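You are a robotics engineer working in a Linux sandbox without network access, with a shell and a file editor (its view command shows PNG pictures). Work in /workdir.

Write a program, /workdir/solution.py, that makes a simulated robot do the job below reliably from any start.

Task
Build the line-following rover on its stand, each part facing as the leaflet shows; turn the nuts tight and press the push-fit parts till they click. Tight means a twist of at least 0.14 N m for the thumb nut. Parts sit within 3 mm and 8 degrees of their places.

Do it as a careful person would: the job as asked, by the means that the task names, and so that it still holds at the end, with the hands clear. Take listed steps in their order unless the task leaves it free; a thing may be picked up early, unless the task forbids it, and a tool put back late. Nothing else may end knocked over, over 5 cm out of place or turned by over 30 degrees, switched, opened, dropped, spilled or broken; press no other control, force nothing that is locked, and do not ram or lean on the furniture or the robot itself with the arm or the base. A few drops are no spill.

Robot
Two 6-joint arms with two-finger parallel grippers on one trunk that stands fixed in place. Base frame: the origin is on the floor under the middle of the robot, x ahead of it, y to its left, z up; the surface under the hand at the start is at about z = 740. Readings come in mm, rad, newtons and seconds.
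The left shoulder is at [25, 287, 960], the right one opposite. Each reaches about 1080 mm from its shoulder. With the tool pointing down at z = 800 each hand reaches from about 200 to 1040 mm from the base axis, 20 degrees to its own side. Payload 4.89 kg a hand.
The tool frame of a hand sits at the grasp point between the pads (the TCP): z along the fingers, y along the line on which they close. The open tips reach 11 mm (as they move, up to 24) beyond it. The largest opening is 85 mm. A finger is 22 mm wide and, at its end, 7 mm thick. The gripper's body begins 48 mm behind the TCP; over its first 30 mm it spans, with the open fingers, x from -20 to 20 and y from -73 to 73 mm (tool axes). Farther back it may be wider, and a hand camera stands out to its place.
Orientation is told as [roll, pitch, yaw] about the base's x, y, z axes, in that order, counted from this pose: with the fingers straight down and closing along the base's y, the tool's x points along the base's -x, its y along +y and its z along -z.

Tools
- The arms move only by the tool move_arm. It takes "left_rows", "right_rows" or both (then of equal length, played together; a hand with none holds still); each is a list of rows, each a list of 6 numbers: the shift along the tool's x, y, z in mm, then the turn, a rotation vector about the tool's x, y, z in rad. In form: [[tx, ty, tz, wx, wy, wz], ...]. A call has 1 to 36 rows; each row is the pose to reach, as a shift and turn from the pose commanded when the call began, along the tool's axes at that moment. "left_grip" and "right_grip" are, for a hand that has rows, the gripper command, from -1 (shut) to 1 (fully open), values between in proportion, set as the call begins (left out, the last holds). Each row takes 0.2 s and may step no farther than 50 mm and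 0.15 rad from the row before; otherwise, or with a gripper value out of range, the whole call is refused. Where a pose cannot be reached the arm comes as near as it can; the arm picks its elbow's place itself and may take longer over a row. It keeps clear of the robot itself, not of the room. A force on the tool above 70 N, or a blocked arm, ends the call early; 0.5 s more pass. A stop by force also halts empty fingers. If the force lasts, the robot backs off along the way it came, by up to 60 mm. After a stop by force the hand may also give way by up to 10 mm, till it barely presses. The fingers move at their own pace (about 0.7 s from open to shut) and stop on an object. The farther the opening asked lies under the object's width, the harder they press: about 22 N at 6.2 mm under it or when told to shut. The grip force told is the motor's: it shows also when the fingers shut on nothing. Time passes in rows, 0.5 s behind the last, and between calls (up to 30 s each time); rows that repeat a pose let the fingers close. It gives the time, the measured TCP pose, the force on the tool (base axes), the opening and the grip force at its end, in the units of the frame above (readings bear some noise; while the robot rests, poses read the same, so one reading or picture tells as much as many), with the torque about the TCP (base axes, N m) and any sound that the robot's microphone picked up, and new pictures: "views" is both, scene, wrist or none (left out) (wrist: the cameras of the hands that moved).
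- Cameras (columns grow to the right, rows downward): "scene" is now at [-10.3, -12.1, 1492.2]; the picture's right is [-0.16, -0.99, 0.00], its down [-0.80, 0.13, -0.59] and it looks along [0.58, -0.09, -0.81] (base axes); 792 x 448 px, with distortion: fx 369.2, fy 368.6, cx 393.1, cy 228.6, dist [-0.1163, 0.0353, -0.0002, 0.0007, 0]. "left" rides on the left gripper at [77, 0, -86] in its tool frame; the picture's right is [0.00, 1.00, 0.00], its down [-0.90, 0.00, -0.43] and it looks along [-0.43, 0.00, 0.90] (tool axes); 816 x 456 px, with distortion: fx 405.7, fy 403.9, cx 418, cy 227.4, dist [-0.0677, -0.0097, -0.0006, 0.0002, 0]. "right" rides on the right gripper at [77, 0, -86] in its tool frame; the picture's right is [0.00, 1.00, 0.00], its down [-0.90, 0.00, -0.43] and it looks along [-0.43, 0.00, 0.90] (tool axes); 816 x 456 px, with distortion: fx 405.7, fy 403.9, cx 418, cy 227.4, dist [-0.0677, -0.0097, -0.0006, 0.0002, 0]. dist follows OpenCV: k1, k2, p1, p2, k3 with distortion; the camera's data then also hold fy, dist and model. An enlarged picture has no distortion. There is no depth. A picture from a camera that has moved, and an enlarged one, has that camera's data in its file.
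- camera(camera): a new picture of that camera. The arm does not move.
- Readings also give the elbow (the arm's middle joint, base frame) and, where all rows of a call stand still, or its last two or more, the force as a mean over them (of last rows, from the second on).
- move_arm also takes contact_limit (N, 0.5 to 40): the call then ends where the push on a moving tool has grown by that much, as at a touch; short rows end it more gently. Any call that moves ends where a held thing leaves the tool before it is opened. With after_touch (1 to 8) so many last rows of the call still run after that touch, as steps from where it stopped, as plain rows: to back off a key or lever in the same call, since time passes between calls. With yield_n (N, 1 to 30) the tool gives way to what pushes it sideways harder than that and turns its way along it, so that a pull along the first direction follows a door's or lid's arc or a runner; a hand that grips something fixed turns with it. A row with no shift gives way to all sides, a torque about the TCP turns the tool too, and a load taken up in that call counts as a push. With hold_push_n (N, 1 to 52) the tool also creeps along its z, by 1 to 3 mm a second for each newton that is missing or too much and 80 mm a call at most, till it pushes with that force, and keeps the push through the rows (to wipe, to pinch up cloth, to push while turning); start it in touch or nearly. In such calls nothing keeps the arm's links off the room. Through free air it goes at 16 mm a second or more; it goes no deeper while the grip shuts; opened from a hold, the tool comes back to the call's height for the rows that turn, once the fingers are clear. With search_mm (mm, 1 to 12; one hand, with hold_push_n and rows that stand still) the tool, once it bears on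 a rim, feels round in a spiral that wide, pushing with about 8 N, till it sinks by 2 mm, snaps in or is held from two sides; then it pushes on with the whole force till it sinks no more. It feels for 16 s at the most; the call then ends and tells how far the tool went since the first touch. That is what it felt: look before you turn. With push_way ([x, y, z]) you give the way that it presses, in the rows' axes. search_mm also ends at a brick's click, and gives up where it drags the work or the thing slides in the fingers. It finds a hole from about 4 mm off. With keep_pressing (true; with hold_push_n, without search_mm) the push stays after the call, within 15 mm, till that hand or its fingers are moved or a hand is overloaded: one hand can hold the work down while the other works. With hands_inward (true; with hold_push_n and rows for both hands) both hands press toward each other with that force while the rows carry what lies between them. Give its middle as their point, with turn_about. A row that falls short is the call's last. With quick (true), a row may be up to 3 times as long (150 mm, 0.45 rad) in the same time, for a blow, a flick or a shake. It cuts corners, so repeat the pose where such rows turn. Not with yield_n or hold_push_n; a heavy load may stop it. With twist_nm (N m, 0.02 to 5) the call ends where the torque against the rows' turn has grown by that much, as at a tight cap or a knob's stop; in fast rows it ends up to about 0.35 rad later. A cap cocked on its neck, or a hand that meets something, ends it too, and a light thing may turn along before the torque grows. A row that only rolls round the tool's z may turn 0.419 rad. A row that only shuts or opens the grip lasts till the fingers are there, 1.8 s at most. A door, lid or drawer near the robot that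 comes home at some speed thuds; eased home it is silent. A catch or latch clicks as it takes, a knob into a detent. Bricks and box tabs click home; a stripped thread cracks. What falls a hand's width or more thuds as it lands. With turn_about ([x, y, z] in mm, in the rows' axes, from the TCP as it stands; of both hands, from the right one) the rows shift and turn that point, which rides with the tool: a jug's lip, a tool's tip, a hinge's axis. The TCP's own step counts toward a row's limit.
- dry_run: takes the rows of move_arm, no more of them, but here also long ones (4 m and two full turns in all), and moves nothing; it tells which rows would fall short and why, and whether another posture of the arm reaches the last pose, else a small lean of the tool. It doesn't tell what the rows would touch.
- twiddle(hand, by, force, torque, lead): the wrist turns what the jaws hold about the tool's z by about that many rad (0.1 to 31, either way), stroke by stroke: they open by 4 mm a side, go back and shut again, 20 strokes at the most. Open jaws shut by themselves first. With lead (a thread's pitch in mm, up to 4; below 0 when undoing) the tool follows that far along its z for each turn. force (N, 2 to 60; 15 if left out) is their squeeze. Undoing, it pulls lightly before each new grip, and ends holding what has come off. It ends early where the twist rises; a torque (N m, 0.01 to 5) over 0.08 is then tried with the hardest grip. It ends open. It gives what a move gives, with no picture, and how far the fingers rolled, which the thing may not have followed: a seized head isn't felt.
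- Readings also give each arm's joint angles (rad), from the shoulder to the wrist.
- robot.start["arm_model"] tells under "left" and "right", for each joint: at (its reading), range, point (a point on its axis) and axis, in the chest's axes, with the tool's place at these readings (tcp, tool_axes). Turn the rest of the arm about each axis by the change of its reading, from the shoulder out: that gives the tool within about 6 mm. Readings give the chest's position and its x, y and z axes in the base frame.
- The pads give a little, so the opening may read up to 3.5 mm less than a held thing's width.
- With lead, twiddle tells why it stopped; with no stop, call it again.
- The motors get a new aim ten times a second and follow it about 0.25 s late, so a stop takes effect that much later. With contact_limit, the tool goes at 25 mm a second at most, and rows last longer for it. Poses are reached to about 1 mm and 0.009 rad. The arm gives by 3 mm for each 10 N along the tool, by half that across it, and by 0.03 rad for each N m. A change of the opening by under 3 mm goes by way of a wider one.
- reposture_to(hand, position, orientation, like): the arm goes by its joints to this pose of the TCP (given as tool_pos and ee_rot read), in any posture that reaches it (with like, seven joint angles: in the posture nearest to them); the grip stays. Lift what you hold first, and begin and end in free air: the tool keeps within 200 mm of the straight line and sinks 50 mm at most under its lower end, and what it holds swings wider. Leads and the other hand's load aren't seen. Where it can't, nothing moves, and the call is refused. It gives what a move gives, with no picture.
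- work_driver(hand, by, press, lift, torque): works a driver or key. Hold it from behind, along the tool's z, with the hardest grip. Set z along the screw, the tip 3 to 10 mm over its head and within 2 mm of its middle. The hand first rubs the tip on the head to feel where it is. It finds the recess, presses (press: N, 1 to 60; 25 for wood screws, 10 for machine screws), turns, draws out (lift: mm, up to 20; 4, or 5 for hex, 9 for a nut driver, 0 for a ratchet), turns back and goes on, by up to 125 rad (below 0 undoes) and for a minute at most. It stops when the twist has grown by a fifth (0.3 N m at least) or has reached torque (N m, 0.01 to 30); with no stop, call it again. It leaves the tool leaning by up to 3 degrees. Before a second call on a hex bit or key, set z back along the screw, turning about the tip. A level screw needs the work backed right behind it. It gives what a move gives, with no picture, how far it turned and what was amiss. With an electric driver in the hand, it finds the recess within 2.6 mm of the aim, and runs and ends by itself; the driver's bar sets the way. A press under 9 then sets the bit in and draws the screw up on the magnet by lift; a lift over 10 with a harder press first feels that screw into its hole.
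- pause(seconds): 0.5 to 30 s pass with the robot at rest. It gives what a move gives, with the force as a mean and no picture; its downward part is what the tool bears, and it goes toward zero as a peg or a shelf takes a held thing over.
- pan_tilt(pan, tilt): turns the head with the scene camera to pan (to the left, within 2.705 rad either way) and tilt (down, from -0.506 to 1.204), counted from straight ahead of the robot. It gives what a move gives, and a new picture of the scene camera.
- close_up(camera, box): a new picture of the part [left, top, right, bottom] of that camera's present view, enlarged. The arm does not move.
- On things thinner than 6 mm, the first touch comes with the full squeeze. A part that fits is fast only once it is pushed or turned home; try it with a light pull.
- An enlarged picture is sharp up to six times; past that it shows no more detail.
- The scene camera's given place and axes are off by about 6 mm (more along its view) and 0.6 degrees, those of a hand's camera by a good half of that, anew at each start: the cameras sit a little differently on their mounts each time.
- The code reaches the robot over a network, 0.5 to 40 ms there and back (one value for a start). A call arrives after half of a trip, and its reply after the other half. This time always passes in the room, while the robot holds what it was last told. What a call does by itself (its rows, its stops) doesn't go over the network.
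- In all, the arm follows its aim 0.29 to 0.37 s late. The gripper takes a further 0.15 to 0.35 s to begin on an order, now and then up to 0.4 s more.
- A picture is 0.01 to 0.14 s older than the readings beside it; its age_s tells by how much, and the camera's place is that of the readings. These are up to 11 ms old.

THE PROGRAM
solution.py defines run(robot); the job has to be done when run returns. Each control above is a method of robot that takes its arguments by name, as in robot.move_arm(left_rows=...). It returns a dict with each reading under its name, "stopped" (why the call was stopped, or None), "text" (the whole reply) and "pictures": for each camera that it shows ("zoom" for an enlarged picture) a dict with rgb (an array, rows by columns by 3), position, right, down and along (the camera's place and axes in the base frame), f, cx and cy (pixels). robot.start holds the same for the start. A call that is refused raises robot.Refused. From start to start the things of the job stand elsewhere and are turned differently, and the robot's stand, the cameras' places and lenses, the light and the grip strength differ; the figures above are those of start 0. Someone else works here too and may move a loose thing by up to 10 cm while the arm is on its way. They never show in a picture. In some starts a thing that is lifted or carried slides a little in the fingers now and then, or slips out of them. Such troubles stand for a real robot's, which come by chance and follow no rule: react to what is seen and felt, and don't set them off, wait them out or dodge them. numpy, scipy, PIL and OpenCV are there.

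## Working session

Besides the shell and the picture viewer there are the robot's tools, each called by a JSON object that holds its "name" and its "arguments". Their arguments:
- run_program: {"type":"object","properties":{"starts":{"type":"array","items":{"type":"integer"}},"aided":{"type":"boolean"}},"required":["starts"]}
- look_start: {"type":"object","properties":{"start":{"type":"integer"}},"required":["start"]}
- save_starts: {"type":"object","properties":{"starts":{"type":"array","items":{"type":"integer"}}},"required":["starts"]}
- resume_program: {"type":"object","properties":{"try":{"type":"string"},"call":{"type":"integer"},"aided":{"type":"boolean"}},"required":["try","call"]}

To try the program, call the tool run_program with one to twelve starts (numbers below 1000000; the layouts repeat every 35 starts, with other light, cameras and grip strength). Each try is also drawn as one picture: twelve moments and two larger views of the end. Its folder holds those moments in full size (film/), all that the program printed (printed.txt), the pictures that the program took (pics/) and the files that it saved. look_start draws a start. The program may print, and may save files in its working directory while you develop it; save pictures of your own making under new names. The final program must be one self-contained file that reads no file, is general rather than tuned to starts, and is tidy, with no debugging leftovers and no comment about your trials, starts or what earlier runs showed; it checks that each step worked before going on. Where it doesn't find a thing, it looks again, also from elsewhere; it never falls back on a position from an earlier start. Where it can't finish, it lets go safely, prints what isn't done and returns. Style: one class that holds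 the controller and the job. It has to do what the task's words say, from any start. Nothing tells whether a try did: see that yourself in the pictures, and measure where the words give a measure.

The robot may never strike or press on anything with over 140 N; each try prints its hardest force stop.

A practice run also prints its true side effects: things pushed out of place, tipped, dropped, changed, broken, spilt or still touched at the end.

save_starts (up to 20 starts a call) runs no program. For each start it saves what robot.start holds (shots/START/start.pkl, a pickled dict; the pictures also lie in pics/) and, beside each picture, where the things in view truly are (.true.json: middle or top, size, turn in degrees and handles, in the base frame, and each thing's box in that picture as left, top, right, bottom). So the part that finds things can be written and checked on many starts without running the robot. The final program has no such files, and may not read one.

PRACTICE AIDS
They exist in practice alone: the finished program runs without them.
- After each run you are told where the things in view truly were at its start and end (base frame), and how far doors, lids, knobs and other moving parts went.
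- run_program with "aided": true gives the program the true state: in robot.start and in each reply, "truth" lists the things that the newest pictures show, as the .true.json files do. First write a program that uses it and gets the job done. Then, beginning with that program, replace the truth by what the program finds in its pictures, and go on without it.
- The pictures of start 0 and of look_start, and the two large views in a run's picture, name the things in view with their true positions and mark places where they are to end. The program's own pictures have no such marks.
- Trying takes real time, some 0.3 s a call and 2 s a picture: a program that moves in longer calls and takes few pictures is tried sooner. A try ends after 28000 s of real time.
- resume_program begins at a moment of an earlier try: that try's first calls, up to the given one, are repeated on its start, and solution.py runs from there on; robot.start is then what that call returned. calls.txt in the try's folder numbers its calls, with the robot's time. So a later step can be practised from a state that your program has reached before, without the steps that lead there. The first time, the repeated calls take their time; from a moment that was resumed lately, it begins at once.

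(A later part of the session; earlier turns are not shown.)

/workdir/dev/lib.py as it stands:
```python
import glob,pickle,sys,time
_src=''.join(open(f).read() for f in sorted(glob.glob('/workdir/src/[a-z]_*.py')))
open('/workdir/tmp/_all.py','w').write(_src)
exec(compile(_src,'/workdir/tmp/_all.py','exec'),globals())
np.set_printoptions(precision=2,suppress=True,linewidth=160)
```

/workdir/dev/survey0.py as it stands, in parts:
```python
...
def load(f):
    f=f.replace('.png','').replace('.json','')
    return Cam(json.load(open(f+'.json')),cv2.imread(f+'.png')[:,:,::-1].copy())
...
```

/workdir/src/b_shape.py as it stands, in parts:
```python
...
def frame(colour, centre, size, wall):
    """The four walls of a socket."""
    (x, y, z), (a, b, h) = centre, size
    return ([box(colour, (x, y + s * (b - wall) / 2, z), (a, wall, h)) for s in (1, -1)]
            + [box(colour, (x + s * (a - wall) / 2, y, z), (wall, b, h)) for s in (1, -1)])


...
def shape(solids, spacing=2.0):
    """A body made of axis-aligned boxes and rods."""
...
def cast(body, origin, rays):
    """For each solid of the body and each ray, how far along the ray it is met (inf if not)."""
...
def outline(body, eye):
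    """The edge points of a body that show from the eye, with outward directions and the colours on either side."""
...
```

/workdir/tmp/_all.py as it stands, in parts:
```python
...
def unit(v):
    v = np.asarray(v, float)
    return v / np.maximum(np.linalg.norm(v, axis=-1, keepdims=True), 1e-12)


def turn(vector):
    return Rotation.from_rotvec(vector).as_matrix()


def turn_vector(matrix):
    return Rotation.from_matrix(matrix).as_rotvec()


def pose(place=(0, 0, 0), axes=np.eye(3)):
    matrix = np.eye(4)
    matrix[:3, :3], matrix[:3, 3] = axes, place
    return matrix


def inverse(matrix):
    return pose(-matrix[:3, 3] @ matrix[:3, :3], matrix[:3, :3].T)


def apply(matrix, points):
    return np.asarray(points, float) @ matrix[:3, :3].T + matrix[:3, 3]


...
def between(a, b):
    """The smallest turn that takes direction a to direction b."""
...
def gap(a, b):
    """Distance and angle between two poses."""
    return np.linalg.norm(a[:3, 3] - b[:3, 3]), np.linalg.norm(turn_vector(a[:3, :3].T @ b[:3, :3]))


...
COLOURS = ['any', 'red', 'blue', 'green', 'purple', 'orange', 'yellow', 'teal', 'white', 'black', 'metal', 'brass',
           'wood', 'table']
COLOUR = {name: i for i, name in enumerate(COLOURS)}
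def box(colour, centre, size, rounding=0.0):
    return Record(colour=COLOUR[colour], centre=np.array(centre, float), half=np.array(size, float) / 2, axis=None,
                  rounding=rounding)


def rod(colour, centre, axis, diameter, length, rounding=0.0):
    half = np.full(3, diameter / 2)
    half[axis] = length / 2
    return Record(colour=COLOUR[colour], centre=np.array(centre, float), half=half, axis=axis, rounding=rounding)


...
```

View /workdir/tmp/m.png

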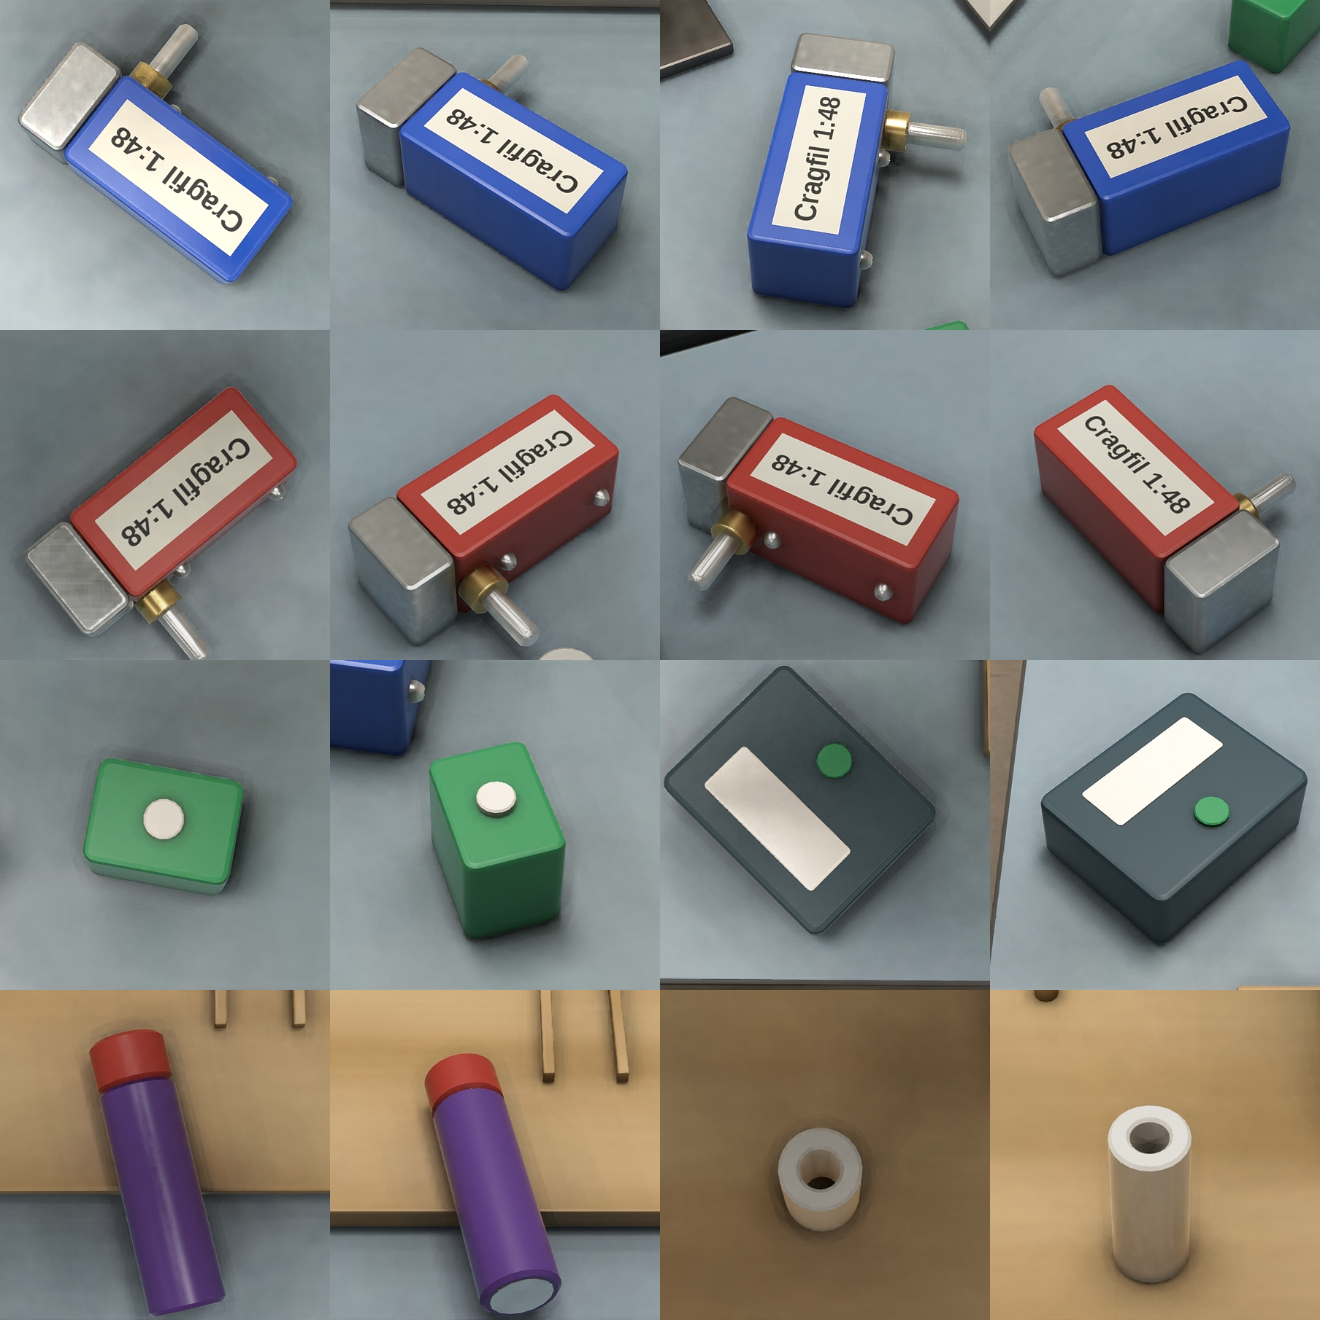

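```bash
cd /workdir && cat > src/c_parts.py <<'EOF'


# ---------------------------------------------------------------- the kit
# Every part is described as it sits on the finished rover: x to the back, y to the left, z up.

UP, ALL_WAYS = [Z], [Z, -Z, X, -X, Y, -Y]
HALF_TURN = {name: pose(axes=turn(np.pi * axis)) for name, axis in zip('xyz', (X, Y, Z))}


def hold(centre, across, width, depths):
    """A way to grip: its middle, the line of closing, and how far the tips may go past the middle (best first)."""
    return Record(centre=np.array(centre, float), across=across, width=width, depths=depths)


def kind(name, solids, rests, holds=(), colour='any', spin=None, flip=None, engage=0.0, push=0.0, lean=0.55,
         spacing=2.0):
    """A sort of thing.

    It may rest with any of `rests` pointing up, looks the same when turned about axis `spin` or by half a turn
    about axis `flip`, first meets its seat `engage` short of home, and goes home with a force of `push` while the
    gripper leans by `lean` at most.
    """
    return Record(name=name, body=shape(solids, spacing), rests=[unit(up) for up in rests], holds=holds,
                  colour=COLOUR[colour], spin=spin, flips=[pose()] + ([HALF_TURN[flip]] if flip else []),
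                  engage=engage, push=push, lean=lean)


def motor(colour, side):
    solids = [box(colour, (-5.85, 0, 0), (43.3, 21, 22), 1.2), box('metal', (21.7, 0, 0), (11.6, 21, 22), 1.4),
              box('white', (-5.5, 0, 11), (36, 12.7, 0.1)), rod('brass', (12.4, side * 13.1, 0), 1, 8.5, 5.3),
              rod('metal', (12.4, side * 19.5, 0), 1, 5, 18, 0.5)]
    holds = [hold((x, 0, 0), Y, 21, (2, -1, -4)) for x in (-7, -15)]
    holds += [hold((-7, 0, 0), Z, 22, (2, -1, -4)), hold((0, 0, 0), X, 55, (2, -1, -4))]
    return kind(colour + ' motor', solids, [Z, -Z, X, -X, side * Y, (0.4, -side * 0.9, 0)], holds, colour,
                engage=5, push=22)


RED_MOTOR, BLUE_MOTOR = motor('red', 1), motor('blue', -1)
WHEEL = kind('wheel', [rod('black', (0, 0, 0), 1, 55, 18, 2.5), rod('yellow', (0, 9, 0), 1, 44, 0.1),
                       rod('yellow', (0, -9, 0), 1, 44, 0.1), rod('yellow', (0, 9.5, 0), 1, 13.7, 3),
                       rod('black', (0, 11, 0), 1, 5.2, 0.1)],
             [Z, Y, -Y], [hold((0, -2, 0), X, 55, (6, 3))], 'yellow', spin=1, engage=12, push=25, lean=0.85)
CELL = kind('cell', [rod('purple', (5.75, 0, 0), 0, 18, 53, 1), rod('red', (-26.5, 0, 0), 0, 18, 11.5, 1),
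                     rod('metal', (32.25, 0, 0), 0, 13, 0.1)],
            [Z, X, -X], [hold((x, 0, 0), Y, 18, (4, 2.5)) for x in (0, 10, -10)], 'purple', spin=0, engage=14, push=27)
SENSOR = kind('line sensor', [box('green', (0, 0, 0), (21, 15, 20), 1.3), rod('white', (0, 0, 10.4), 2, 5.8, 0.8)],
              ALL_WAYS, [hold((0, 0, 0), axis, width, (1, -2, -4)) for axis, width in ((Y, 15), (X, 21), (Z, 21))],
              'green', flip='z', engage=6, push=22)
SPACER = kind('spacer', [rod('white', (0, 0, 0), 2, 12, 30, 0.6), rod('any', (0, 0, 15), 2, 5.8, 0.1),
                         rod('any', (0, 0, -15), 2, 5.8, 0.1)],
              [Z, X], [hold((0, 0, 5), Y, 12, (4, 2))], 'white', spin=2, flip='x', engage=45, lean=0.85, spacing=1.5)
DECK = kind('deck', [box('orange', (0, 0, -1.5), (100, 116, 3))]
            + frame('black', (20, 0, 2.5), (47, 57, 5), 2.7) + frame('black', (-36.5, 0, 6), (14.7, 24.5, 12), 2.7)
            + [rod('any', (x, side * y, 0), 2, 6, 0.1) for x, y in ((-38, 44), (38, 49)) for side in (1, -1)],
            UP, [hold((20, 0, 2.5), Y, 57, (1.5,)), hold((20, 0, 2.5), X, 47, (1.5,)),
                 hold((-36.5, 0, 8), Y, 24.5, (5, 2))], 'orange', engage=15, spacing=3.0)
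NUT = kind('thumb nut', [rod('brass', (0, 0, 0), 2, 19.2, 12.8), rod('brass', (0, 0, 0), 2, 20.6, 8.5),
                         rod('any', (0, 0, 6.4), 2, 5.8, 0.1), rod('any', (0, 0, -6.4), 2, 5.8, 0.1)],
           [Z, X], [hold((0, 0, 0), Y, 21, (0, 3))], 'brass', spin=2, flip='x', engage=12, lean=0.02, spacing=1.5)
CONTROLLER = kind('controller', [box('teal', (0, 0, 0), (40, 50, 18), 1.5), box('white', (7, 0, 9), (13, 34, 0.1)),
                                 rod('green', (-11, 0, 9.4), 2, 7.8, 0.8)],
                  ALL_WAYS, [hold((0, 0, 0), Y, 50, (1, -2, -4)), hold((0, 0, 0), X, 40, (1, -2, -4)),
                             hold((0, 0, 0), Z, 18, (1, -6))], 'teal', engage=5, push=22)
SONAR = kind('sonar', [box('blue', (0, 0, 0), (12.5, 44, 25), 1.2), box('black', (0, 0, -18.4), (8, 18, 12), 0.6)]
             + [rod('metal', (-9.9, y, 0), 0, 16, 7.3, 0.8) for y in (12, -12)]
             + [rod('black', (-13.55, y, 0), 0, 11.6, 0.1) for y in (12, -12)],
             ALL_WAYS, [hold((0, 0, 0), Y, 44, (2, -2)), hold((-3.6, 0, 0), X, 19.8, (2, -2))], 'blue',
             engage=12, push=22, lean=0.85)
MAST = kind('mast', [rod('metal', (0, 0, -43), 2, 7.7, 14, 0.6), rod('black', (0, 0, -12), 2, 13.4, 48, 1),
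                     rod('orange', (0, 0, 20), 2, 21, 18, 1), rod('orange', (0, 0, 27), 2, 21, 22, 6)],
            [Z, (1, 0, -0.08)], [hold((0, 0, 20), Y, 21, (7, 3)), hold((0, 0, -5), Y, 13.4, (4, 2))], 'orange',
            spin=2, engage=12.5, push=22, lean=1.1)

STUDS = [(-53, 44), (-53, -44), (23, 49), (23, -49)]
CHASSIS = kind('chassis', [box('metal', (0, 0, -1.5), (199, 115, 3)), rod('black', (80, 0, 6.25), 2, 16, 12.5),
                           box('black', (-7, 0, 1), (72.5, 60, 2))]
               + [box('black', (x, 0, 7.85), (2.5, 60, 15.7)) for x in (-42, 28)]
               + [rod('metal', (x, y, 22.5), 2, 4.8, 45, 0.5) for x, y in STUDS]
               + [solid for side, colour in ((1, 'red'), (-1, 'blue')) for solid in
                  frame('black', (67, side * 43, 2.5), (63, 29, 5), 3)
                  + frame('black', (-83, side * 26, 3), (29, 23, 6), 3)
                  + [box(colour, (66.5, side * 43, 0.1), (54, 20, 0.1)), box('red', (-31, side * 17, 2.1), (12, 12, 0.1))]
                  + [box('black', (x, side * y, 7), (8, 3, 14)) for x in (-33, 19) for y in (6.5, 27.5)]],
               UP, spacing=3.0)
STAND = shape([box('any', (0, 0, -30.5), (219, 150, 3)), box('any', (0, 0, -16), (208, 124, 30))], 3.0)
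TABLE_BELOW_CHASSIS = 32.0


def board(side, fixtures):
    cradle = [box('wood', (55, -side * 89 + y, 4), (50, 3, 8)) for y in (13, -13)]
    return kind('board', [box('wood', (0, 0, -4), (220, 260, 8))] + cradle + fixtures, UP, colour='wood', spacing=3.0)


BOARDS = {1: board(1, [rod('wood', (63, y, 5), 2, 4.5, 10) for y in (-26, 16, 58, 100)]
                   + [box('wood', (-52, y, 2), (40, 3, 4)) for y in (-25, -6, 30, 49)]),
          -1: board(-1, [rod('wood', (-7, -51, 6), 2, 19, 12), rod('any', (-7, -51, 12), 2, 9, 0.1),
                         box('wood', (-75, -51, 4), (15, 25, 8))])}
DECK_REST = kind('deck rest', [box('wood', (0, y, 0), (90, 10, 12)) for y in (30, -30)]
                 + [box('wood', (0, 0, 0), (10, 50, 12))], UP, colour='wood', flip='z', spacing=3.0)
LEAFLET = kind('leaflet', [box('white', (0, 0, 0), (3, 420, 297))], [(-0.5, 0, 0.866)], colour='white', spacing=8.0)


def seat(part, place, axes=np.eye(3), way=-Z, on=CHASSIS):
    """Where a part belongs on the chassis or on the deck, and the way it goes in."""
    return Record(kind=part, pose=pose(place, axes), way=way, on=on)


STEPS = ([seat(RED_MOTOR, (67, 43, 11)), seat(BLUE_MOTOR, (67, -43, 11)),
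          seat(WHEEL, (79.4, 69, 11), turn(np.pi * Z), -Y), seat(WHEEL, (79.4, -69, 11), way=Y)]
         + [seat(CELL, (-7, y, 11)) for y in (17, -17)] + [seat(SENSOR, (-83, y, 10)) for y in (26, -26)]
         + [seat(SPACER, (x, y, 15)) for x, y in STUDS] + [seat(DECK, (-15, 0, 33))]
         + [seat(NUT, (x, y, 39.4)) for x, y in STUDS]
         + [seat(CONTROLLER, (20, 0, 9), on=DECK), seat(SONAR, (-36.5, 0, 24.4), on=DECK), seat(MAST, (80, 0, 50))])


def look_alikes(part, place, step=np.pi / 12):
    """All the poses in which the part is the same as at this one."""
    if part.spin is None:
        return [place @ flip for flip in part.flips]
    axis = np.eye(3)[part.spin]
    level = np.cross(Z, place[:3, part.spin]) @ place[:3, :3]
    if np.linalg.norm(level) > 0.05:
        place = place @ pose(axes=between(part.holds[0].across, level * np.sign(level @ part.holds[0].across + 1e-9)))
    return [place @ pose(axes=turn(axis * angle)) @ flip
            for flip in part.flips for angle in np.arange(0, 2 * np.pi - 1e-6, step)]


def difference(part, a, b):
    """Distance and angle between two poses of a part, its symmetry aside."""
    if part.spin is None:
        return min((gap(a @ flip, b) for flip in part.flips), key=lambda g: g[1])
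    along = max((a @ flip)[:3, part.spin] @ b[:3, part.spin] for flip in part.flips)
    return gap(a, b)[0], np.arccos(np.clip(along, -1, 1))


def nearest_alike(part, place, like):
    """The look-alike of a pose that is turned least from another."""
    place = max((place @ flip for flip in part.flips), key=lambda p: -gap(p, like)[1] if part.spin is None
                else p[:3, part.spin] @ like[:3, part.spin])
    if part.spin is None:
        return place
    return pose(place[:3, 3], between(like[:3, part.spin], place[:3, part.spin]) @ like[:3, :3])


def lowest(body, axes):
    """How far the body reaches below its origin when turned so."""
    return -(body.skin @ axes[2]).min()
EOF
cat > src/d_arm.py <<'EOF'


# ---------------------------------------------------------------- the arms

SIDE = {'left': 1, 'right': -1}
OPEN = 85.0
HAND_CAMERA = pose((77, 0, -86), np.array([[0, 1, 0], [-0.9026, 0, -0.4305], [-0.4305, 0, 0.9026]]).T)
WRIST_RANGE = 2.95


def tip(width):
    """How far the finger tips reach past the grasp point at an opening."""
    return np.sqrt(57.13 ** 2 - (37.57 - (OPEN - width) / 2) ** 2) - 32.74


def fingers(inner, outer=None):
    """The room that the fingers take at an opening, or while they move between two."""
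    outer = inner if outer is None else outer
    end, start = tip(inner), tip(outer)

    def pair(half, near, far, top, bottom):
        near, far = inner / 2 + near, outer / 2 + far
        return [box('black', (0, side * (near + far) / 2, (start - top + end - bottom) / 2),
                    (2 * half, far - near, end - bottom - start + top)) for side in (1, -1)]

    return pair(11, 0, 7.5, 38, 0) + pair(7, 7, 14, 42, 6) + pair(19.5, 0, 33, 55, 39)


def gripper(inner, outer):
    """The room that the whole gripper takes."""
    knee = tip(inner) - 52
    return fingers(inner, outer) + [
        box('black', (0, 0, (knee - 95) / 2), (40, 135 + 16 * outer / OPEN, knee + 95)),
        rod('black', (0, 0, -135), 2, 76, 110), box('black', (67, 0, -95.5), (58, 40, 35)),
        box('black', (-44, 0, -99), (22, 34, 42)), rod('black', (0, 0, -245), 2, 125, 120)]


def posture(hand, tool):
    """How the arm stands for a tool pose: the last joint's angle, the reach to spare, and points along the wrist."""
    mirror = np.array([1, -SIDE[hand], 1])
    place, across, along = tool[:3, 3] * mirror, tool[:3, 0] * mirror, tool[:3, 2] * mirror
    shoulder = np.array([60, -420, 960])
    wrist = place - 242 * along - shoulder
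    pan = np.arctan2(wrist[1], wrist[0]) - np.arcsin(134 / max(np.hypot(wrist[0], wrist[1]), 135))
    aside = np.array([-np.sin(pan), np.cos(pan), 0])
    link = unit(np.cross(along, aside))
    forearm_end = wrist - 100 * link - 134 * aside
    reach = np.linalg.norm(forearm_end)
    spare = min(817 - reach, reach - 200, 400 * (0.93 - abs(along @ aside)), 400 * (0.9 - link[2]))
    roll = np.arctan2(np.cross(-link, across) @ along, -link @ across)
    joints = np.array([wrist, wrist - 100 * link, forearm_end])
    return Record(roll=-SIDE[hand] * roll, spare=spare, joints=(joints + shoulder) * mirror)


def reachable(hand, tool, spare=12):
    stance = posture(hand, tool)
    return stance.spare > spare and abs(stance.roll) < WRIST_RANGE and tool[1, 3] * SIDE[hand] > -260


def path(hand, start, end, stride=40.0, twist=0.13):
    """Poses along the straight line between two, turning the way that the last joint allows."""
    swing = turn_vector(between(start[:3, 2], end[:3, 2]))
    rolls = posture(hand, start).roll, posture(hand, end).roll
    length = np.linalg.norm(end[:3, 3] - start[:3, 3])
    count = int(max(length / stride, (np.linalg.norm(swing) + abs(rolls[1] - rolls[0])) / twist + length / 300)) + 1
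    poses = []
    for share in np.arange(1, count) / count:
        tool = pose(start[:3, 3] + share * (end[:3, 3] - start[:3, 3]), turn(share * swing) @ start[:3, :3])
        roll = rolls[0] + share * (rolls[1] - rolls[0]) - posture(hand, tool).roll
        poses.append(tool @ pose(axes=turn(Z * roll)))
    return poses + [end]
EOF
cat > src/e_vision.py <<'EOF'


# ---------------------------------------------------------------- pictures

# For each colour: the ends of its line in the plane of ln(red / green) and ln(blue / green), the width of that line,
# and the least and most brightness, with the surroundings at 1.
TINTS = {'red': ((0.55, -0.05), (1.7, -0.1), 0.17, 0.1, 3), 'blue': ((-0.35, 0.5), (-1.3, 1.2), 0.22, 0.1, 3),
         'green': ((-0.5, -0.25), (-1.7, -0.8), 0.18, 0.1, 3), 'purple': ((0.25, 0.45), (0.9, 1.3), 0.17, 0.1, 3),
         'orange': ((0.5, -0.75), (0.9, -1.7), 0.2, 0.25, 3), 'yellow': ((0.25, -1.2), (0.3, -2.8), 0.16, 0.15, 3),
         'teal': ((-0.2, 0.05), (-0.7, 0.15), 0.1, 0.1, 0.68), 'white': ((-0.05, 0.03), (0.1, -0.15), 0.09, 0.55, 3),
         'black': ((-0.05, 0.02), (0.08, -0.1), 0.2, 0, 0.5), 'metal': ((-0.15, 0.1), (0.2, -0.35), 0.1, 0.2, 3),
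         'brass': ((0, -0.2), (0.25, -0.9), 0.15, 0.2, 3), 'wood': ((0.14, -0.26), (0.36, -0.62), 0.06, 0.4, 1.6),
         'table': ((-0.02, 0), (-0.25, 0.14), 0.055, 0.5, 1.3)}
LEVEL = 150.0


def likeness(rgb):
    """For each pixel and colour, from 0 to 1, how well a surface of that colour would explain it."""
    tint = np.log((rgb[..., [0, 2]] + 6) / (rgb[..., 1:2] + 6))
    brightness = rgb @ np.array([0.33, 0.47, 0.2]) / LEVEL
    result = np.ones(rgb.shape[:-1] + (len(COLOURS),), np.float32)
    for name, (start, end, width, least, most) in TINTS.items():
        line, offset = np.subtract(end, start), tint - start
        aside = offset - np.clip(offset @ line / (line @ line), 0, 1)[..., None] * line
        inside = np.clip((brightness - least) / 0.12 + 1, 0, 1) * np.clip((most - brightness) / 0.12 + 1, 0, 1)
        result[..., COLOUR[name]] = np.exp(-0.5 * ((aside ** 2).sum(-1) / width ** 2) ** 1.5) * inside
    return result


def evidence_table():
    """For each of 64^3 pixel values and each colour: from -1 (surely not that) to 1 (that, and no background)."""
    levels = np.arange(64) * 4 + 1.5
    like = likeness(np.stack(np.meshgrid(levels, levels, levels, indexing='ij'), -1).reshape(-1, 3))
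    ground = np.repeat(like[:, [COLOUR['wood'], COLOUR['table']]].max(1, keepdims=True), len(COLOURS), 1)
    ground[:, COLOUR['wood']], ground[:, COLOUR['table']] = like[:, COLOUR['table']], like[:, COLOUR['wood']]
    for shiny in ('white', 'brass'):
        like[:, COLOUR[shiny]] = np.maximum(like[:, COLOUR[shiny]], 0.8 * like[:, COLOUR['metal']])
    table = like * (1 - ground) - (1 - like) * (1 + ground) / 2
    table[:, COLOUR['any']] = 0
    return table


EVIDENCE = evidence_table()


def balanced(rgb):
    """The picture with the colour cast taken out, so that table and boards look as usual."""
    rgb = cv2.GaussianBlur(rgb.astype(np.float32), (0, 0), 0.7)
    sample = rgb[::12, ::12].reshape(-1, 3)
    brightness = sample.mean(1)
    sample = sample[brightness > 0.6 * np.percentile(brightness, 75)]
    gain = np.clip(LEVEL / np.median(sample.mean(1)), 0.75, 1.6)
    shifts = np.linspace(-0.16, 0.16, 9)
    casts = np.array([[red, 0, blue] for red in shifts for blue in shifts])
    like = likeness(sample[::4] * gain * np.exp(casts)[:, None])
    merit = like[..., [COLOUR['wood'], COLOUR['table']]].max(-1).mean(1) - 3 * (casts ** 2).sum(1)
    weight = np.exp((merit - merit.max()) / 0.02)
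    return rgb * (gain * np.exp(weight @ casts / weight.sum())).astype(np.float32)


def make_view(picture, camera, screens=()):
    """A picture without distortion, its camera's pose, and the (body, pose) pairs that may hide things in it."""
    rgb = balanced(picture['rgb'])
    return Record(rgb=rgb, lab=cv2.cvtColor(np.minimum(rgb / 300, 1), cv2.COLOR_RGB2Lab), camera=camera,
                  eye=camera[:3, 3], focal=picture['f'], centre=np.array([picture['cx'], picture['cy']]),
                  size=np.array(rgb.shape[1::-1]), screens=list(screens))


def project(view, points):
    local = apply(inverse(view.camera), points)
    return local[..., :2] / np.maximum(local[..., 2:], 1) * view.focal + view.centre


def rays(view, pixels):
    flat = (np.asarray(pixels, float) - view.centre) / view.focal
    return unit(np.concatenate([flat, np.ones_like(flat[..., :1])], -1)) @ view.camera[:3, :3].T


def on_level(view, pixels, height):
    """Where the rays through pixels reach a height."""
    along = rays(view, pixels)
    return view.eye + along * (height - view.eye[2]) / np.minimum(along[..., 2:], -0.01)


def seen(view, points):
    """Which points are in the picture with nothing known before them."""
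    pixels = project(view, points)
    clear = ((pixels > 3) & (pixels < view.size - 4)).all(1)
    far = np.linalg.norm(points - view.eye, axis=1)
    for body, place in view.screens:
        depth = cast(body, apply(inverse(place), view.eye), unit(points - view.eye) @ place[:3, :3])
        clear &= depth.min(0) > far - 1
    return clear


def sample(image, pixels):
    return cv2.remap(image, pixels.astype(np.float32), None, cv2.INTER_LINEAR, borderMode=cv2.BORDER_REPLICATE)


def codes(rgb):
    """Each pixel's row in the table of evidence."""
    level = np.clip(rgb / np.maximum(rgb.max(-1, keepdims=True) / 255, 1) / 4, 0, 63).astype(np.int32)
    return (level[..., 0] * 64 + level[..., 1]) * 64 + level[..., 2]


# ---------------------------------------------------------------- fitting shapes to pictures

AREA_WORTH = 1 / 6


def surface(body, eye):
    """An even scatter of the body's points that face the eye, their colours, and the area that each stands for."""
    middle = (body.low + body.high) / 2
    axes = between(Z, middle - eye)
    span = (body.corners - middle) @ axes[:, :2]
    step = max(0.7 * body.spacing, np.sqrt(np.prod(np.ptp(span, axis=0)) / 700))
    lines = [np.arange(low, high, step) for low, high in zip(1.08 * span.min(0), 1.08 * span.max(0))]
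    along = unit(middle + np.stack(np.meshgrid(*lines), -1).reshape(-1, 2) @ axes[:, :2].T - eye)
    depth = cast(body, eye, along)
    met = np.isfinite(depth.min(0))
    return eye + along[met] * depth.min(0)[met, None], body.colour[depth.argmin(0)[met]], step ** 2


def edges_near(view, body, place, reach):
    """Looks across the body's outline, by `reach` either way, for the three likeliest edges at each point."""
    line = outline(body, apply(inverse(place), view.eye))
    points, out = apply(place, line.points), line.out @ place[:3, :3].T
    keep = seen(view, points) & seen(view, points + out * min(reach, 2))
    if keep.sum() < 4:
        return None
    points, out, inner, outer = points[keep], out[keep], line.inner[keep], line.outer[keep]
    tangents = body.edges[line.index[keep], 3:6] @ place[:3, :3].T
    pixels = project(view, points)
    ahead = project(view, points + tangents) - pixels
    scale = view.focal / np.median((points - view.eye) @ view.camera[:3, 2])
    along = unit(ahead)
    normal = along[:, ::-1] * (1, -1)
    normal *= np.sign(((project(view, points + out) - pixels) * normal).sum(1, keepdims=True) + 1e-9)
    step = max(0.5, reach * scale / 24)
    lag = max(1, round(1 / step))
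    offsets = step * np.arange(-(count := int(max(reach * scale, 2) / step) + 4 * lag), count + 1)
    grid = pixels[:, None] + offsets[:, None] * normal[:, None]
    lab = sum(sample(view.lab, grid + shift * along[:, None]) for shift in (-1.5, 0, 1.5)) / 3 * (1, 1.5, 1.5)
    slope = np.linalg.norm(lab[:, 2 * lag:] - lab[:, :-2 * lag], axis=2)[:, 2 * lag:-2 * lag]
    code = codes(sample(view.rgb, grid))
    ours = EVIDENCE[code, inner[:, None]] - EVIDENCE[code, outer[:, None]]
    change = (ours[:, :-6 * lag] - ours[:, 6 * lag:]) / 2
    worth = slope / (slope + 5) * np.clip(0.75 + change, 0.15, 1.25)
    before, peak, after = slope[:, :-2], slope[:, 1:-1], slope[:, 2:]
    worth = worth[:, 1:-1] * (peak >= before) * (peak > after)
    found = offsets[3 * lag + 1:-3 * lag - 1] + step * np.clip(
        0.5 * (before - after) / np.minimum(before - 2 * peak + after, -1e-6), -0.5, 0.5)
    best = np.argsort(-worth, axis=1)[:, :3]
    pull = np.stack([((project(view, points + axis * 0.01) - pixels) * normal).sum(1) for axis in (X, Y, Z)], 1)
    length = np.minimum(np.linalg.norm(ahead, axis=1) / scale, 1) * body.spacing * np.where(line.crease[keep], 0.2, 1)
    return Record(points=points, pull=pull * 100 / scale, length=length, grain=1 / scale,
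                  found=np.take_along_axis(found, best, 1) / scale, worth=np.take_along_axis(worth, best, 1))


def stiffness(shift, angle, axes=np.eye(3)):
    """How firmly a pose is believed, from the spread of its place and of its angles along some axes."""
    spread = np.r_[np.broadcast_to(shift, 3), np.broadcast_to(angle, 3)]
    both = np.kron(np.eye(2), axes)
    return both @ np.diag(spread ** -2.0) @ both.T


def twist_between(a, b):
    return np.r_[b[:3, 3] - a[:3, 3], turn_vector(b[:3, :3] @ a[:3, :3].T)]


def refine(body, place, views, reaches=(4, 2, 1), belief=stiffness(6, 0.25)):
    """Moves a pose until the body's outline lies on edges of the views. Gives the pose and its stiffness."""
    start, firmness = place, belief
    for reach in reaches:
        parts = [e for e in (edges_near(view, body, place, reach) for view in views) if e]
        if not parts:
            break
        points, pull, length, found, worth = (np.concatenate([getattr(e, name) for e in parts])
                                              for name in ('points', 'pull', 'length', 'found', 'worth'))
        noise = np.concatenate([np.full(len(e.points), np.hypot(0.12, 0.4 * e.grain)) for e in parts])[:, None]
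        lever = np.c_[pull, np.cross(points - place[:3, 3], pull)]
        step, back = np.zeros(6), twist_between(place, start)
        for width in reach * np.array([0.7, 0.6, 0.5, 0.4, 0.3, 0.25, 0.2, 0.2]):
            near = worth * np.exp(-0.5 * (found - (lever @ step)[:, None]) ** 2 / (width ** 2 + noise ** 2))
            share = near / (near.sum(1, keepdims=True) + 0.25) * length[:, None] / 8 / noise ** 2
            firmness = belief + lever.T @ (lever * share.sum(1, keepdims=True))
            step = np.linalg.solve(firmness, lever.T @ (share * found).sum(1) + belief @ back)
        place = pose(place[:3, 3] + step[:3], turn(step[3:]) @ place[:3, :3])
    return place, firmness


def rate(body, place, views, slack=0.35):
    """How well the views bear out a pose: the sum of the evidence, that as a share of the most, and the amount seen."""
    total = amount = 0.0
    for view in views:
        edges = edges_near(view, body, place, 3 * slack)
        if not edges:
            continue
        near = np.exp(-0.5 * edges.found ** 2 / (slack ** 2 + edges.grain ** 2))
        points, colours, area = surface(body, apply(inverse(place), view.eye))
        points = apply(place, points)
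        pixels = sample(view.rgb, project(view, points)[None])[0]
        shown = seen(view, points)
        total += (2 * np.minimum(edges.worth * near, 0.8).max(1) - 0.6) @ edges.length
        total += EVIDENCE[codes(pixels), colours][shown].sum() * area * AREA_WORTH
        amount += edges.length.sum() + shown.sum() * area * AREA_WORTH
    return Record(pose=place, total=total, share=total / max(amount, 1), amount=amount)


def patch(view, centre, radius, grain):
    """The view around a point, square to the line of sight: maps of edges in six directions, then of each colour."""
    axes = between(Z, centre - view.eye)
    line = np.arange(-(half := int(radius / grain)), half + 1) * grain
    points = centre + np.stack(np.meshgrid(line, line), -1) @ axes[:, :2].T
    shown = seen(view, points[::3, ::3].reshape(-1, 3)).reshape((2 * half) // 3 + 1, -1)
    shown = cv2.resize(shown.astype(np.float32), points.shape[:2])
    pixels = project(view, points)
    blur = max(0.4 * grain * view.focal / np.linalg.norm(centre - view.eye), 0.3)
    lab, rgb = (sample(cv2.GaussianBlur(image, (0, 0), blur), pixels) for image in (view.lab, view.rgb))
    right, down = (cv2.Sobel(lab, cv2.CV_32F, *way) / 4 for way in ((1, 0), (0, 1)))
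    maps = []
    for angle in np.arange(6) * np.pi / 6:
        c, s = np.float32(np.cos(angle)), np.float32(np.sin(angle))
        edge = np.linalg.norm(c * right + s * down, axis=2) - np.linalg.norm(c * down - s * right, axis=2) - 1.5
        edge = np.maximum(edge, 0)
        maps.append(2 * cv2.GaussianBlur(cv2.dilate(edge / (edge + 5), np.ones((2, 2))), (0, 0), 0.8) - 0.6)
    maps = np.concatenate([maps, np.moveaxis(EVIDENCE[codes(rgb)], 2, 0)]) * shown
    return Record(maps=maps.astype(np.float32), axes=axes, eye=view.eye, half=half)


def match(body, place, area, shifts, grain):
    """The evidence in a patch for the body at a pose, with each of these shifts."""
    eye = apply(inverse(place), area.eye)
    line, (points, colours, weight) = outline(body, eye), surface(body, eye)
    axes = place[:3, :3].T @ area.axes
    out, tangents = line.out @ axes, body.edges[line.index, 3:6] @ axes
    layers = np.r_[np.round(np.arctan2(out[:, 1], out[:, 0]) * 6 / np.pi).astype(int) % 6, 6 + colours]
    weights = np.r_[np.hypot(tangents[:, 0], tangents[:, 1]) * body.spacing * np.where(line.crease, 0.2, 1),
                    np.full(len(points), weight * AREA_WORTH)].astype(np.float32)
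    local = (np.r_[line.points, points] - eye) @ axes
    moves = np.round(shifts @ area.axes[:, :2] / grain).astype(int)
    first, size = moves.min(0), np.ptp(moves, axis=0) + 1
    corner = np.round(local[:, :2] / local[:, 2:] * np.linalg.norm(eye) / grain).astype(int) + area.half + first
    corner = np.clip(corner, 0, 2 * area.half + 1 - size)
    windows = np.lib.stride_tricks.sliding_window_view(area.maps, size[::-1], (1, 2))
    scores = np.tensordot(weights, windows[layers, corner[:, 1], corner[:, 0]], 1)
    return scores[moves[:, 1] - first[1], moves[:, 0] - first[0]]


def resting_turns(part, yaws=None):
    """The ways in which a part may be turned when it lies on something level."""
    turns = []
    for up in part.rests:
        upright = part.spin is not None and abs(up[part.spin]) > 0.9
        for yaw in [0] if upright else np.arange(0, 2 * np.pi - 0.01, np.pi / 12) if yaws is None else yaws:
            axes = pose(axes=turn(Z * yaw) @ between(up, Z))
            if all(difference(part, axes, other)[1] > 0.01 for other in turns[-24:] if len(part.flips) > 1):
                turns.append(axes)
    return [t[:3, :3] for t in turns]


def search(part, near, views, reach, floors, turns, tilts=0, keep=6):
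    """The likeliest poses of a part that lies within reach of a point, on a floor at one of these heights."""
    body = part.body
    size = np.linalg.norm(body.corners, axis=1).max()
    grain = max(0.55 * body.spacing, reach / 28)
    centre = np.r_[near[:2], np.mean(floors) + min(size / 2, lowest(body, turns[0]))]
    areas = [patch(view, centre, 1.15 * (size + reach) + np.ptp(floors) + 0.5 * size, grain) for view in views]
    line = np.arange(-reach, reach + 0.01, grain)
    grid = np.stack(np.meshgrid(line, line, np.array(floors, float) - centre[2]), -1).reshape(-1, 3)
    grid = grid[np.hypot(grid[:, 0], grid[:, 1]) <= reach]

    def best_place(axes):
        shifts = grid + Z * lowest(body, axes)
        scores = sum(match(body, pose(centre, axes), area, shifts, grain) for area in areas)
        return Record(total=scores.max(), pose=pose(centre + shifts[scores.argmax()], axes))

    found = distinct(part, [best_place(axes) for axes in turns], 0.3)
    for _ in range(tilts):
        leans = [turn(Z * k * np.pi / 3) @ X * 0.3 for k in range(6)]
        found += [best_place(turn(lean) @ guess.pose[:3, :3]) for guess in found[:4] for lean in leans]
        found = distinct(part, found, 0.25)
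    return [guess.pose for guess in distinct(part, found, 0.5)[:keep]]


def distinct(part, guesses, angle, most=12):
    """The best guesses, without those that are nearly the same as a better one."""
    kept = []
    for guess in sorted(guesses, key=lambda g: -g.total):
        if len(kept) < most and all((difference(part, guess.pose, k.pose) > np.array([8, angle])).any() for k in kept):
            kept.append(guess)
    return kept


def settle(part, guesses, views, reaches=(4, 2, 1)):
    """Refines and rates guesses; gives the distinct ones, best first."""
    return distinct(part, [rate(part.body, refine(part.body, guess, views, reaches)[0], views) for guess in guesses], 0.5)
EOF
cat > dev/tools.py <<'EOF'
exec(open('/workdir/dev/lib.py').read())
def undist(pic):
    if 'dist' not in pic: return pic
    K=np.array([[pic['f'],0,pic['cx']],[0,pic['fy'],pic['cy']],[0,0,1]]); N=K.copy(); N[1,1]=K[0,0]
    return {**pic,'rgb':cv2.undistort(pic['rgb'],K,np.array(pic['dist'],float),None,N)}
def cam_of(pic):
    R=np.array([pic['right'],pic['down'],pic['along']],float).T; u,_,vt=np.linalg.svd(R); return pose(pic['position'],u@vt)
def paint(view,things,sc=1):
    im=cv2.resize(np.clip(view.rgb[:,:,::-1],0,255).astype(np.uint8),None,fx=sc,fy=sc,interpolation=cv2.INTER_CUBIC)
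    for body,T in things:
        o=outline(body,apply(inverse(T),view.eye)); P=apply(T,o.points); ok=seen(view,P)
        for (u,v),cr in zip(((project(view,P)+0.5)*sc-0.5)[ok],o.crease[ok]): cv2.circle(im,(int(u*16),int(v*16)),14,(0,255,0) if cr else (255,0,255),-1,cv2.LINE_AA,4)
    return im
def crop(view,things,centre,r,size=300):
    im=paint(view,things,2); u,v=project(view,np.array(centre,float))*2; s=r*2*view.focal/np.linalg.norm(view.eye-centre)
    return cv2.warpAffine(im,np.array([[size/2/s,0,size/2-u*size/2/s],[0,size/2/s,size/2-v*size/2/s]]),(size,size),flags=cv2.INTER_AREA)
def sheet(ims,cols,out='/workdir/tmp/m.png'):
    ims=list(ims); H=max(i.shape[0] for i in ims); W=max(i.shape[1] for i in ims)
    ims=[cv2.copyMakeBorder(i,0,H-i.shape[0],0,W-i.shape[1],0) for i in ims]
    while len(ims)%cols: ims.append(np.zeros_like(ims[0]))
    cv2.imwrite(out,np.vstack([np.hstack(ims[i:i+cols]) for i in range(0,len(ims),cols)]))
def brief(T): return f"{T[:3,3].round(1)} z{T[:3,2].round(2)} x{T[:3,0].round(2)}"
EOF
cat > tmp/t2.py <<'EOF'
t0=__import__('time').time()
exec(open('/workdir/dev/tools.py').read()); print('load',time.time()-t0)
log=pickle.load(open('runs/005_start1/log.pkl','rb'))
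DOWN=np.diag([-1.,1,-1])
def V(e,mount=HAND_CAMERA):
    p=e['pics'][-1]; h=e['h']; tool=pose(e['r'][h+'_tool_pos'],cam_of(p)[:3,:3]@HAND_CAMERA[:3,:3].T)
    v=make_view(undist(p),tool@mount,[(shape(fingers(e['r'][h+'_width']),50),tool)]); v.tool=tool; return v
# IK check
for e in log[::6]:
    h=e['h']; T=pose(e['r'][h+'_tool_pos'],Rotation.from_euler('xyz',e['r'][h+'_ee_rot']).as_matrix()@DOWN); s=posture(h,T)
    q=e['r'][h+'_joint angles']; print(h,round(s.roll,3),q[6],round(s.spare),round(817-np.sqrt(425**2+392**2+2*425*392*np.cos(q[3]))))
ims=[]
for i in list(range(12))+list(range(56,61)):
    t=time.time(); v=V(log[i]); t1=time.time(); T,F=refine(CHASSIS.body,pose((685,-10,772)),[v],(7,4,2,1,0.7)); r=rate(CHASSIS.body,T,[v])
    print(i,brief(T),round(r.share,2),np.sqrt(np.diag(np.linalg.inv(F)))[:3],round(t1-t,2),round(time.time()-t1,2))
    if i in(0,3,5,8): ims.append(paint(v,[(CHASSIS.body,T)]))
sheet(ims,2)
EOF
python tmp/t2.py
```

```text
load 2.2670035362243652
right 0.35 0.351 74 74
right -1.048 -1.047 104 105
right 0.171 0.171 34 34
right -1.061 -1.059 211 211
right -0.079 -0.08 184 184
right -1.67 -1.67 197 420
right 0.482 0.483 154 154
left -1.369 1.368 193 424
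left 0.048 -0.047 14 14
left 0.057 -0.058 186 186
left 2.168 -2.168 238 379
0 [684.8  -9.8 771.6] z[-0.01 -0.    1.  ] x[ 1.   -0.01  0.01] 0.68 [0.03 0.02 0.1 ] 0.32 0.2
1 [684.9  -9.8 771.3] z[-0.01 -0.01  1.  ] x[ 1.   -0.01  0.01] 0.69 [0.05 0.02 0.1 ] 0.09 0.24
2 [684.7  -9.7 771.8] z[-0.01 -0.01  1.  ] x[ 1.   -0.    0.01] 0.55 [0.08 0.02 0.08] 0.06 0.21
3 [684.6  -9.8 771.5] z[-0.   -0.01  1.  ] x[ 1.   -0.01  0.  ] 0.68 [0.03 0.03 0.08] 0.07 0.29
4 [684.9 -10.  771.5] z[ 0. -0.  1.] x[ 1.   -0.01 -0.  ] 0.58 [0.02 0.03 0.06] 0.11 0.35
5 [685.2  -9.9 771.4] z[ 0.01 -0.    1.  ] x[ 1.   -0.   -0.01] 0.49 [0.02 0.06 0.05] 0.06 0.31
6 [685.  -10.3 771.8] z[ 0.   -0.01  1.  ] x[ 1.   -0.01 -0.  ] 0.65 [0.02 0.02 0.06] 0.08 0.28
7 [685.3 -10.1 771.4] z[ 0.01 -0.    1.  ] x[ 1.   -0.01 -0.01] 0.72 [0.02 0.03 0.07] 0.07 0.29
8 [684.7  -9.4 771.8] z[-0.01  0.    1.  ] x[ 1.   -0.01  0.01] 0.55 [0.03 0.03 0.08] 0.08 0.23
9 [685.2  -9.6 771.4] z[-0.01  0.01  1.  ] x[ 1.   -0.01  0.01] 0.54 [0.02 0.03 0.06] 0.07 0.26
10 [684.9  -9.8 771.4] z[-0.01  0.    1.  ] x[ 1.   -0.    0.01] 0.46 [0.02 0.06 0.05] 0.07 0.33
11 [685.3  -9.4 771.7] z[-0.01  0.01  1.  ] x[ 1.   -0.01  0.01] 0.64 [0.02 0.02 0.06] 0.08 0.31
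56 [685. -10. 772.] z[0. 0. 1.] x[1. 0. 0.] 0.0 [6. 6. 6.] 0.09 0.05
57 [688.2 -17.  768.6] z[-0.02  0.03  1.  ] x[ 1.   -0.03  0.03] 0.37 [0.99 1.23 0.52] 0.09 0.19
58 [685. -10. 772.] z[0. 0. 1.] x[1. 0. 0.] 0.0 [6. 6. 6.] 0.09 0.05
59 [685. -10. 772.] z[0. 0. 1.] x[1. 0. 0.] 0.0 [6. 6. 6.] 0.1 0.04
60 [685.   -9.6 771.5] z[-0.05  0.04  1.  ] x[ 1.   -0.03  0.05] 0.2 [6.   5.76 5.5 ] 0.09 0.15
```

View /workdir/tmp/m.png

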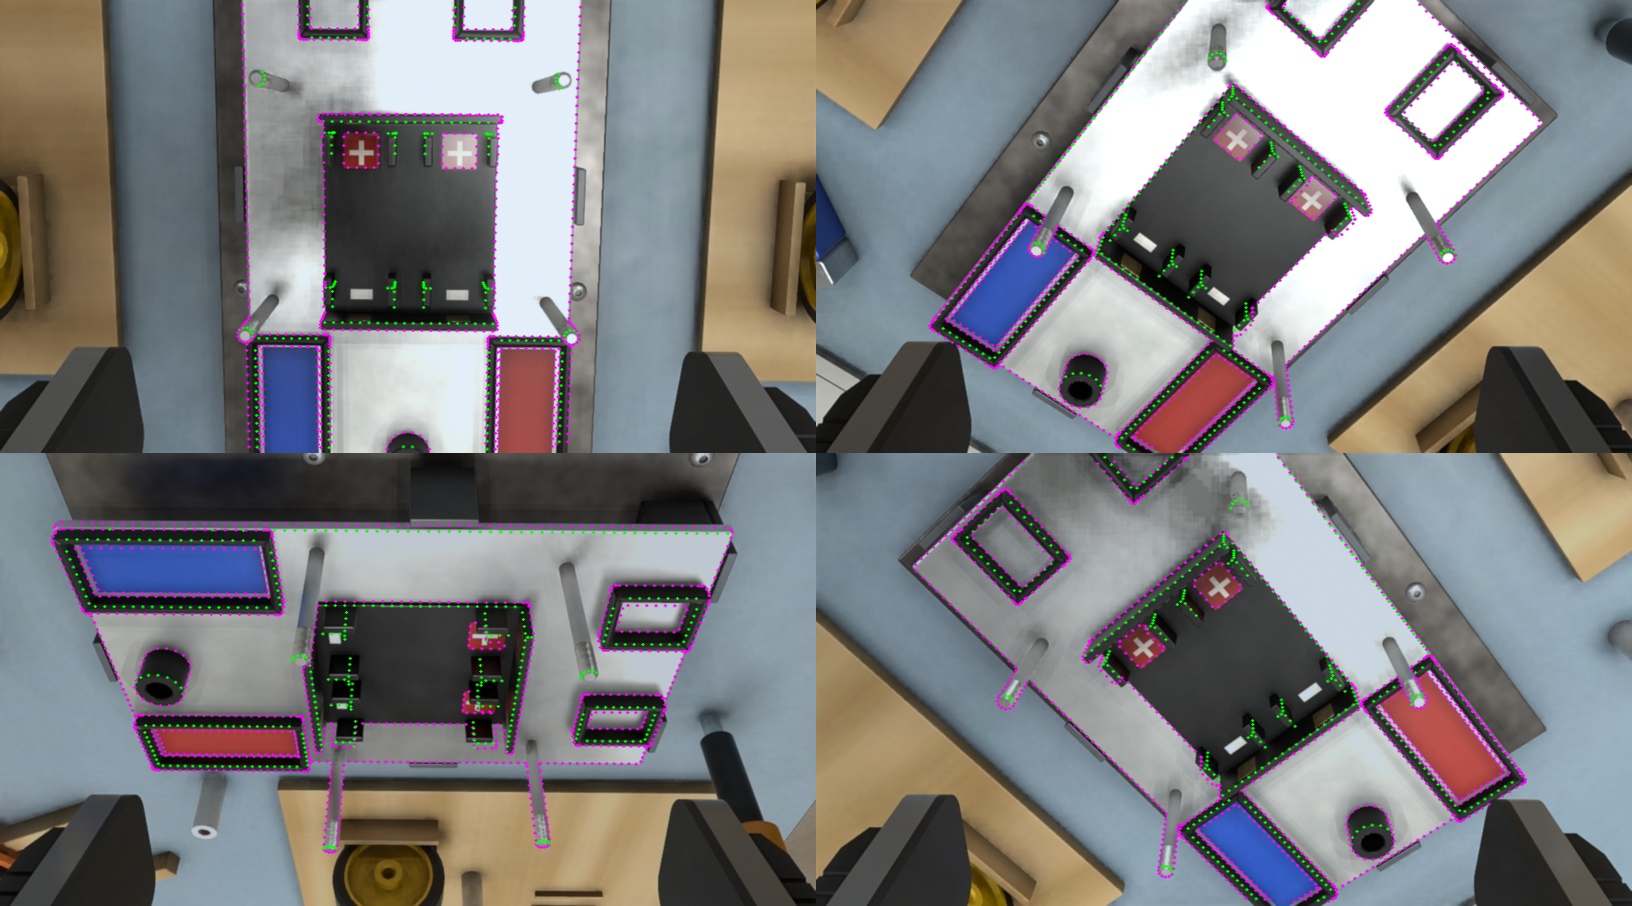

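```bash
cd /workdir && cat > tmp/t3.py <<'EOF'
exec(open('/workdir/dev/tools.py').read())
log=pickle.load(open('runs/005_start1/log.pkl','rb'))
def V(e,mount=HAND_CAMERA):
    p=e['pics'][-1]; h=e['h']; tool=pose(e['r'][h+'_tool_pos'],cam_of(p)[:3,:3]@HAND_CAMERA[:3,:3].T)
    v=make_view(undist(p),tool@mount,[(shape(fingers(e['r'][h+'_width']),50),tool)]); v.tool=tool; return v
K=dict(motor=BLUE_MOTOR,sensor=SENSOR,wheel=WHEEL,sonar=SONAR,nut=NUT,ctrl=CONTROLLER,mast=MAST,cell=CELL,spacer=SPACER,rmotor=RED_MOTOR,deck=DECK)
ims=[]
for i in range(12,56,4):
    part=K[log[i]['tag']]; vs=[V(log[i+k]) for k in (1,2)]
    c=np.mean([on_level(v,v.size/2,755) for v in vs],0)+(8,-6,0)
    t=time.time(); turns=resting_turns(part); g=search(part,c,vs,30,[740,744,748],turns,tilts=2); t1=time.time()
    res=settle(part,g,vs); t2=time.time()
    print(part.name,len(turns),round(t1-t,1),round(t2-t1,1),brief(res[0].pose),[(round(r.total),round(r.share,2)) for r in res])
    size=np.linalg.norm(part.body.corners,axis=1).max()
    ims+=[crop(v,[(part.body,res[0].pose)],res[0].pose[:3,3],size*1.15,270) for v in vs]
sheet(ims,6)
EOF
python tmp/t3.py
```

```text
blue motor 144 2.4 0.4 [ 794.2 -132.6  750.8] z[ 0.02 -0.04  1.  ] x[0.6  0.8  0.02] [(778, np.float64(0.65)), (486, np.float64(0.42)), (220, np.float64(0.21))]
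line sensor 72 1.6 0.2 [ 789.1 -190.   749.4] z[0.06 0.01 1.  ] x[ 0.18  0.98 -0.02] [(314, np.float64(0.72)), (256, np.float64(0.67)), (231, np.float64(0.61)), (205, np.float64(0.48)), (184, np.float64(0.47)), (133, np.float64(0.35))]
wheel 26 0.8 0.3 [ 690.  -165.6  774.8] z[-0.07 -0.02  1.  ] x[ 1.   -0.    0.07] [(619, np.float64(0.63)), (557, np.float64(0.55))]
sonar 144 2.0 0.2 [ 667.3 -335.   771.9] z[ 0.01 -0.01  1.  ] x[-0.08  1.    0.01] [(524, np.float64(0.61)), (119, np.float64(0.15))]
thumb nut 13 0.6 0.2 [ 543.1 -245.9  753.3] z[0.01 0.01 1.  ] x[ 1.    0.03 -0.01] [(170, np.float64(0.48)), (94, np.float64(0.3))]
controller 144 1.9 0.4 [512.6 -80.8 749.2] z[ 0. -0.  1.] x[-0.71  0.7   0.  ] [(660, np.float64(0.48)), (269, np.float64(0.23)), (264, np.float64(0.23)), (121, np.float64(0.09)), (-13, np.float64(-0.01))]
mast 25 0.7 0.3 [546.9  55.5 786.8] z[ 0.   -0.01  1.  ] x[ 0.99 -0.1  -0.  ] [(217, np.float64(0.28)), (70, np.float64(0.08)), (-62, np.float64(-0.08)), (-101, np.float64(-0.11))]
cell 26 0.7 0.2 [528.5 300.8 749.2] z[ 0.04 -0.24  0.97] x[-0.97 -0.23 -0.02] [(550, np.float64(0.68)), (375, np.float64(0.55)), (297, np.float64(0.4))]
spacer 13 0.6 0.2 [643.3 192.1 755.3] z[0.02 0.01 1.  ] x[ 0.99  0.13 -0.03] [(61, np.float64(0.22)), (-3, np.float64(-0.01))]
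red motor 144 2.0 0.5 [855.2 328.3 746.4] z[-0.02  0.05  1.  ] x[-0.61  0.79 -0.05] [(413, np.float64(0.33)), (250, np.float64(0.2)), (129, np.float64(0.11)), (33, np.float64(0.03))]
deck 24 1.2 0.7 [919.7 200.8 760.1] z[0.2  0.11 0.97] x[-0.7  -0.68  0.22] [(532, np.float64(0.12)), (327, np.float64(0.1)), (82, np.float64(0.02)), (-132, np.float64(-0.06)), (-366, np.float64(-0.09))]
```

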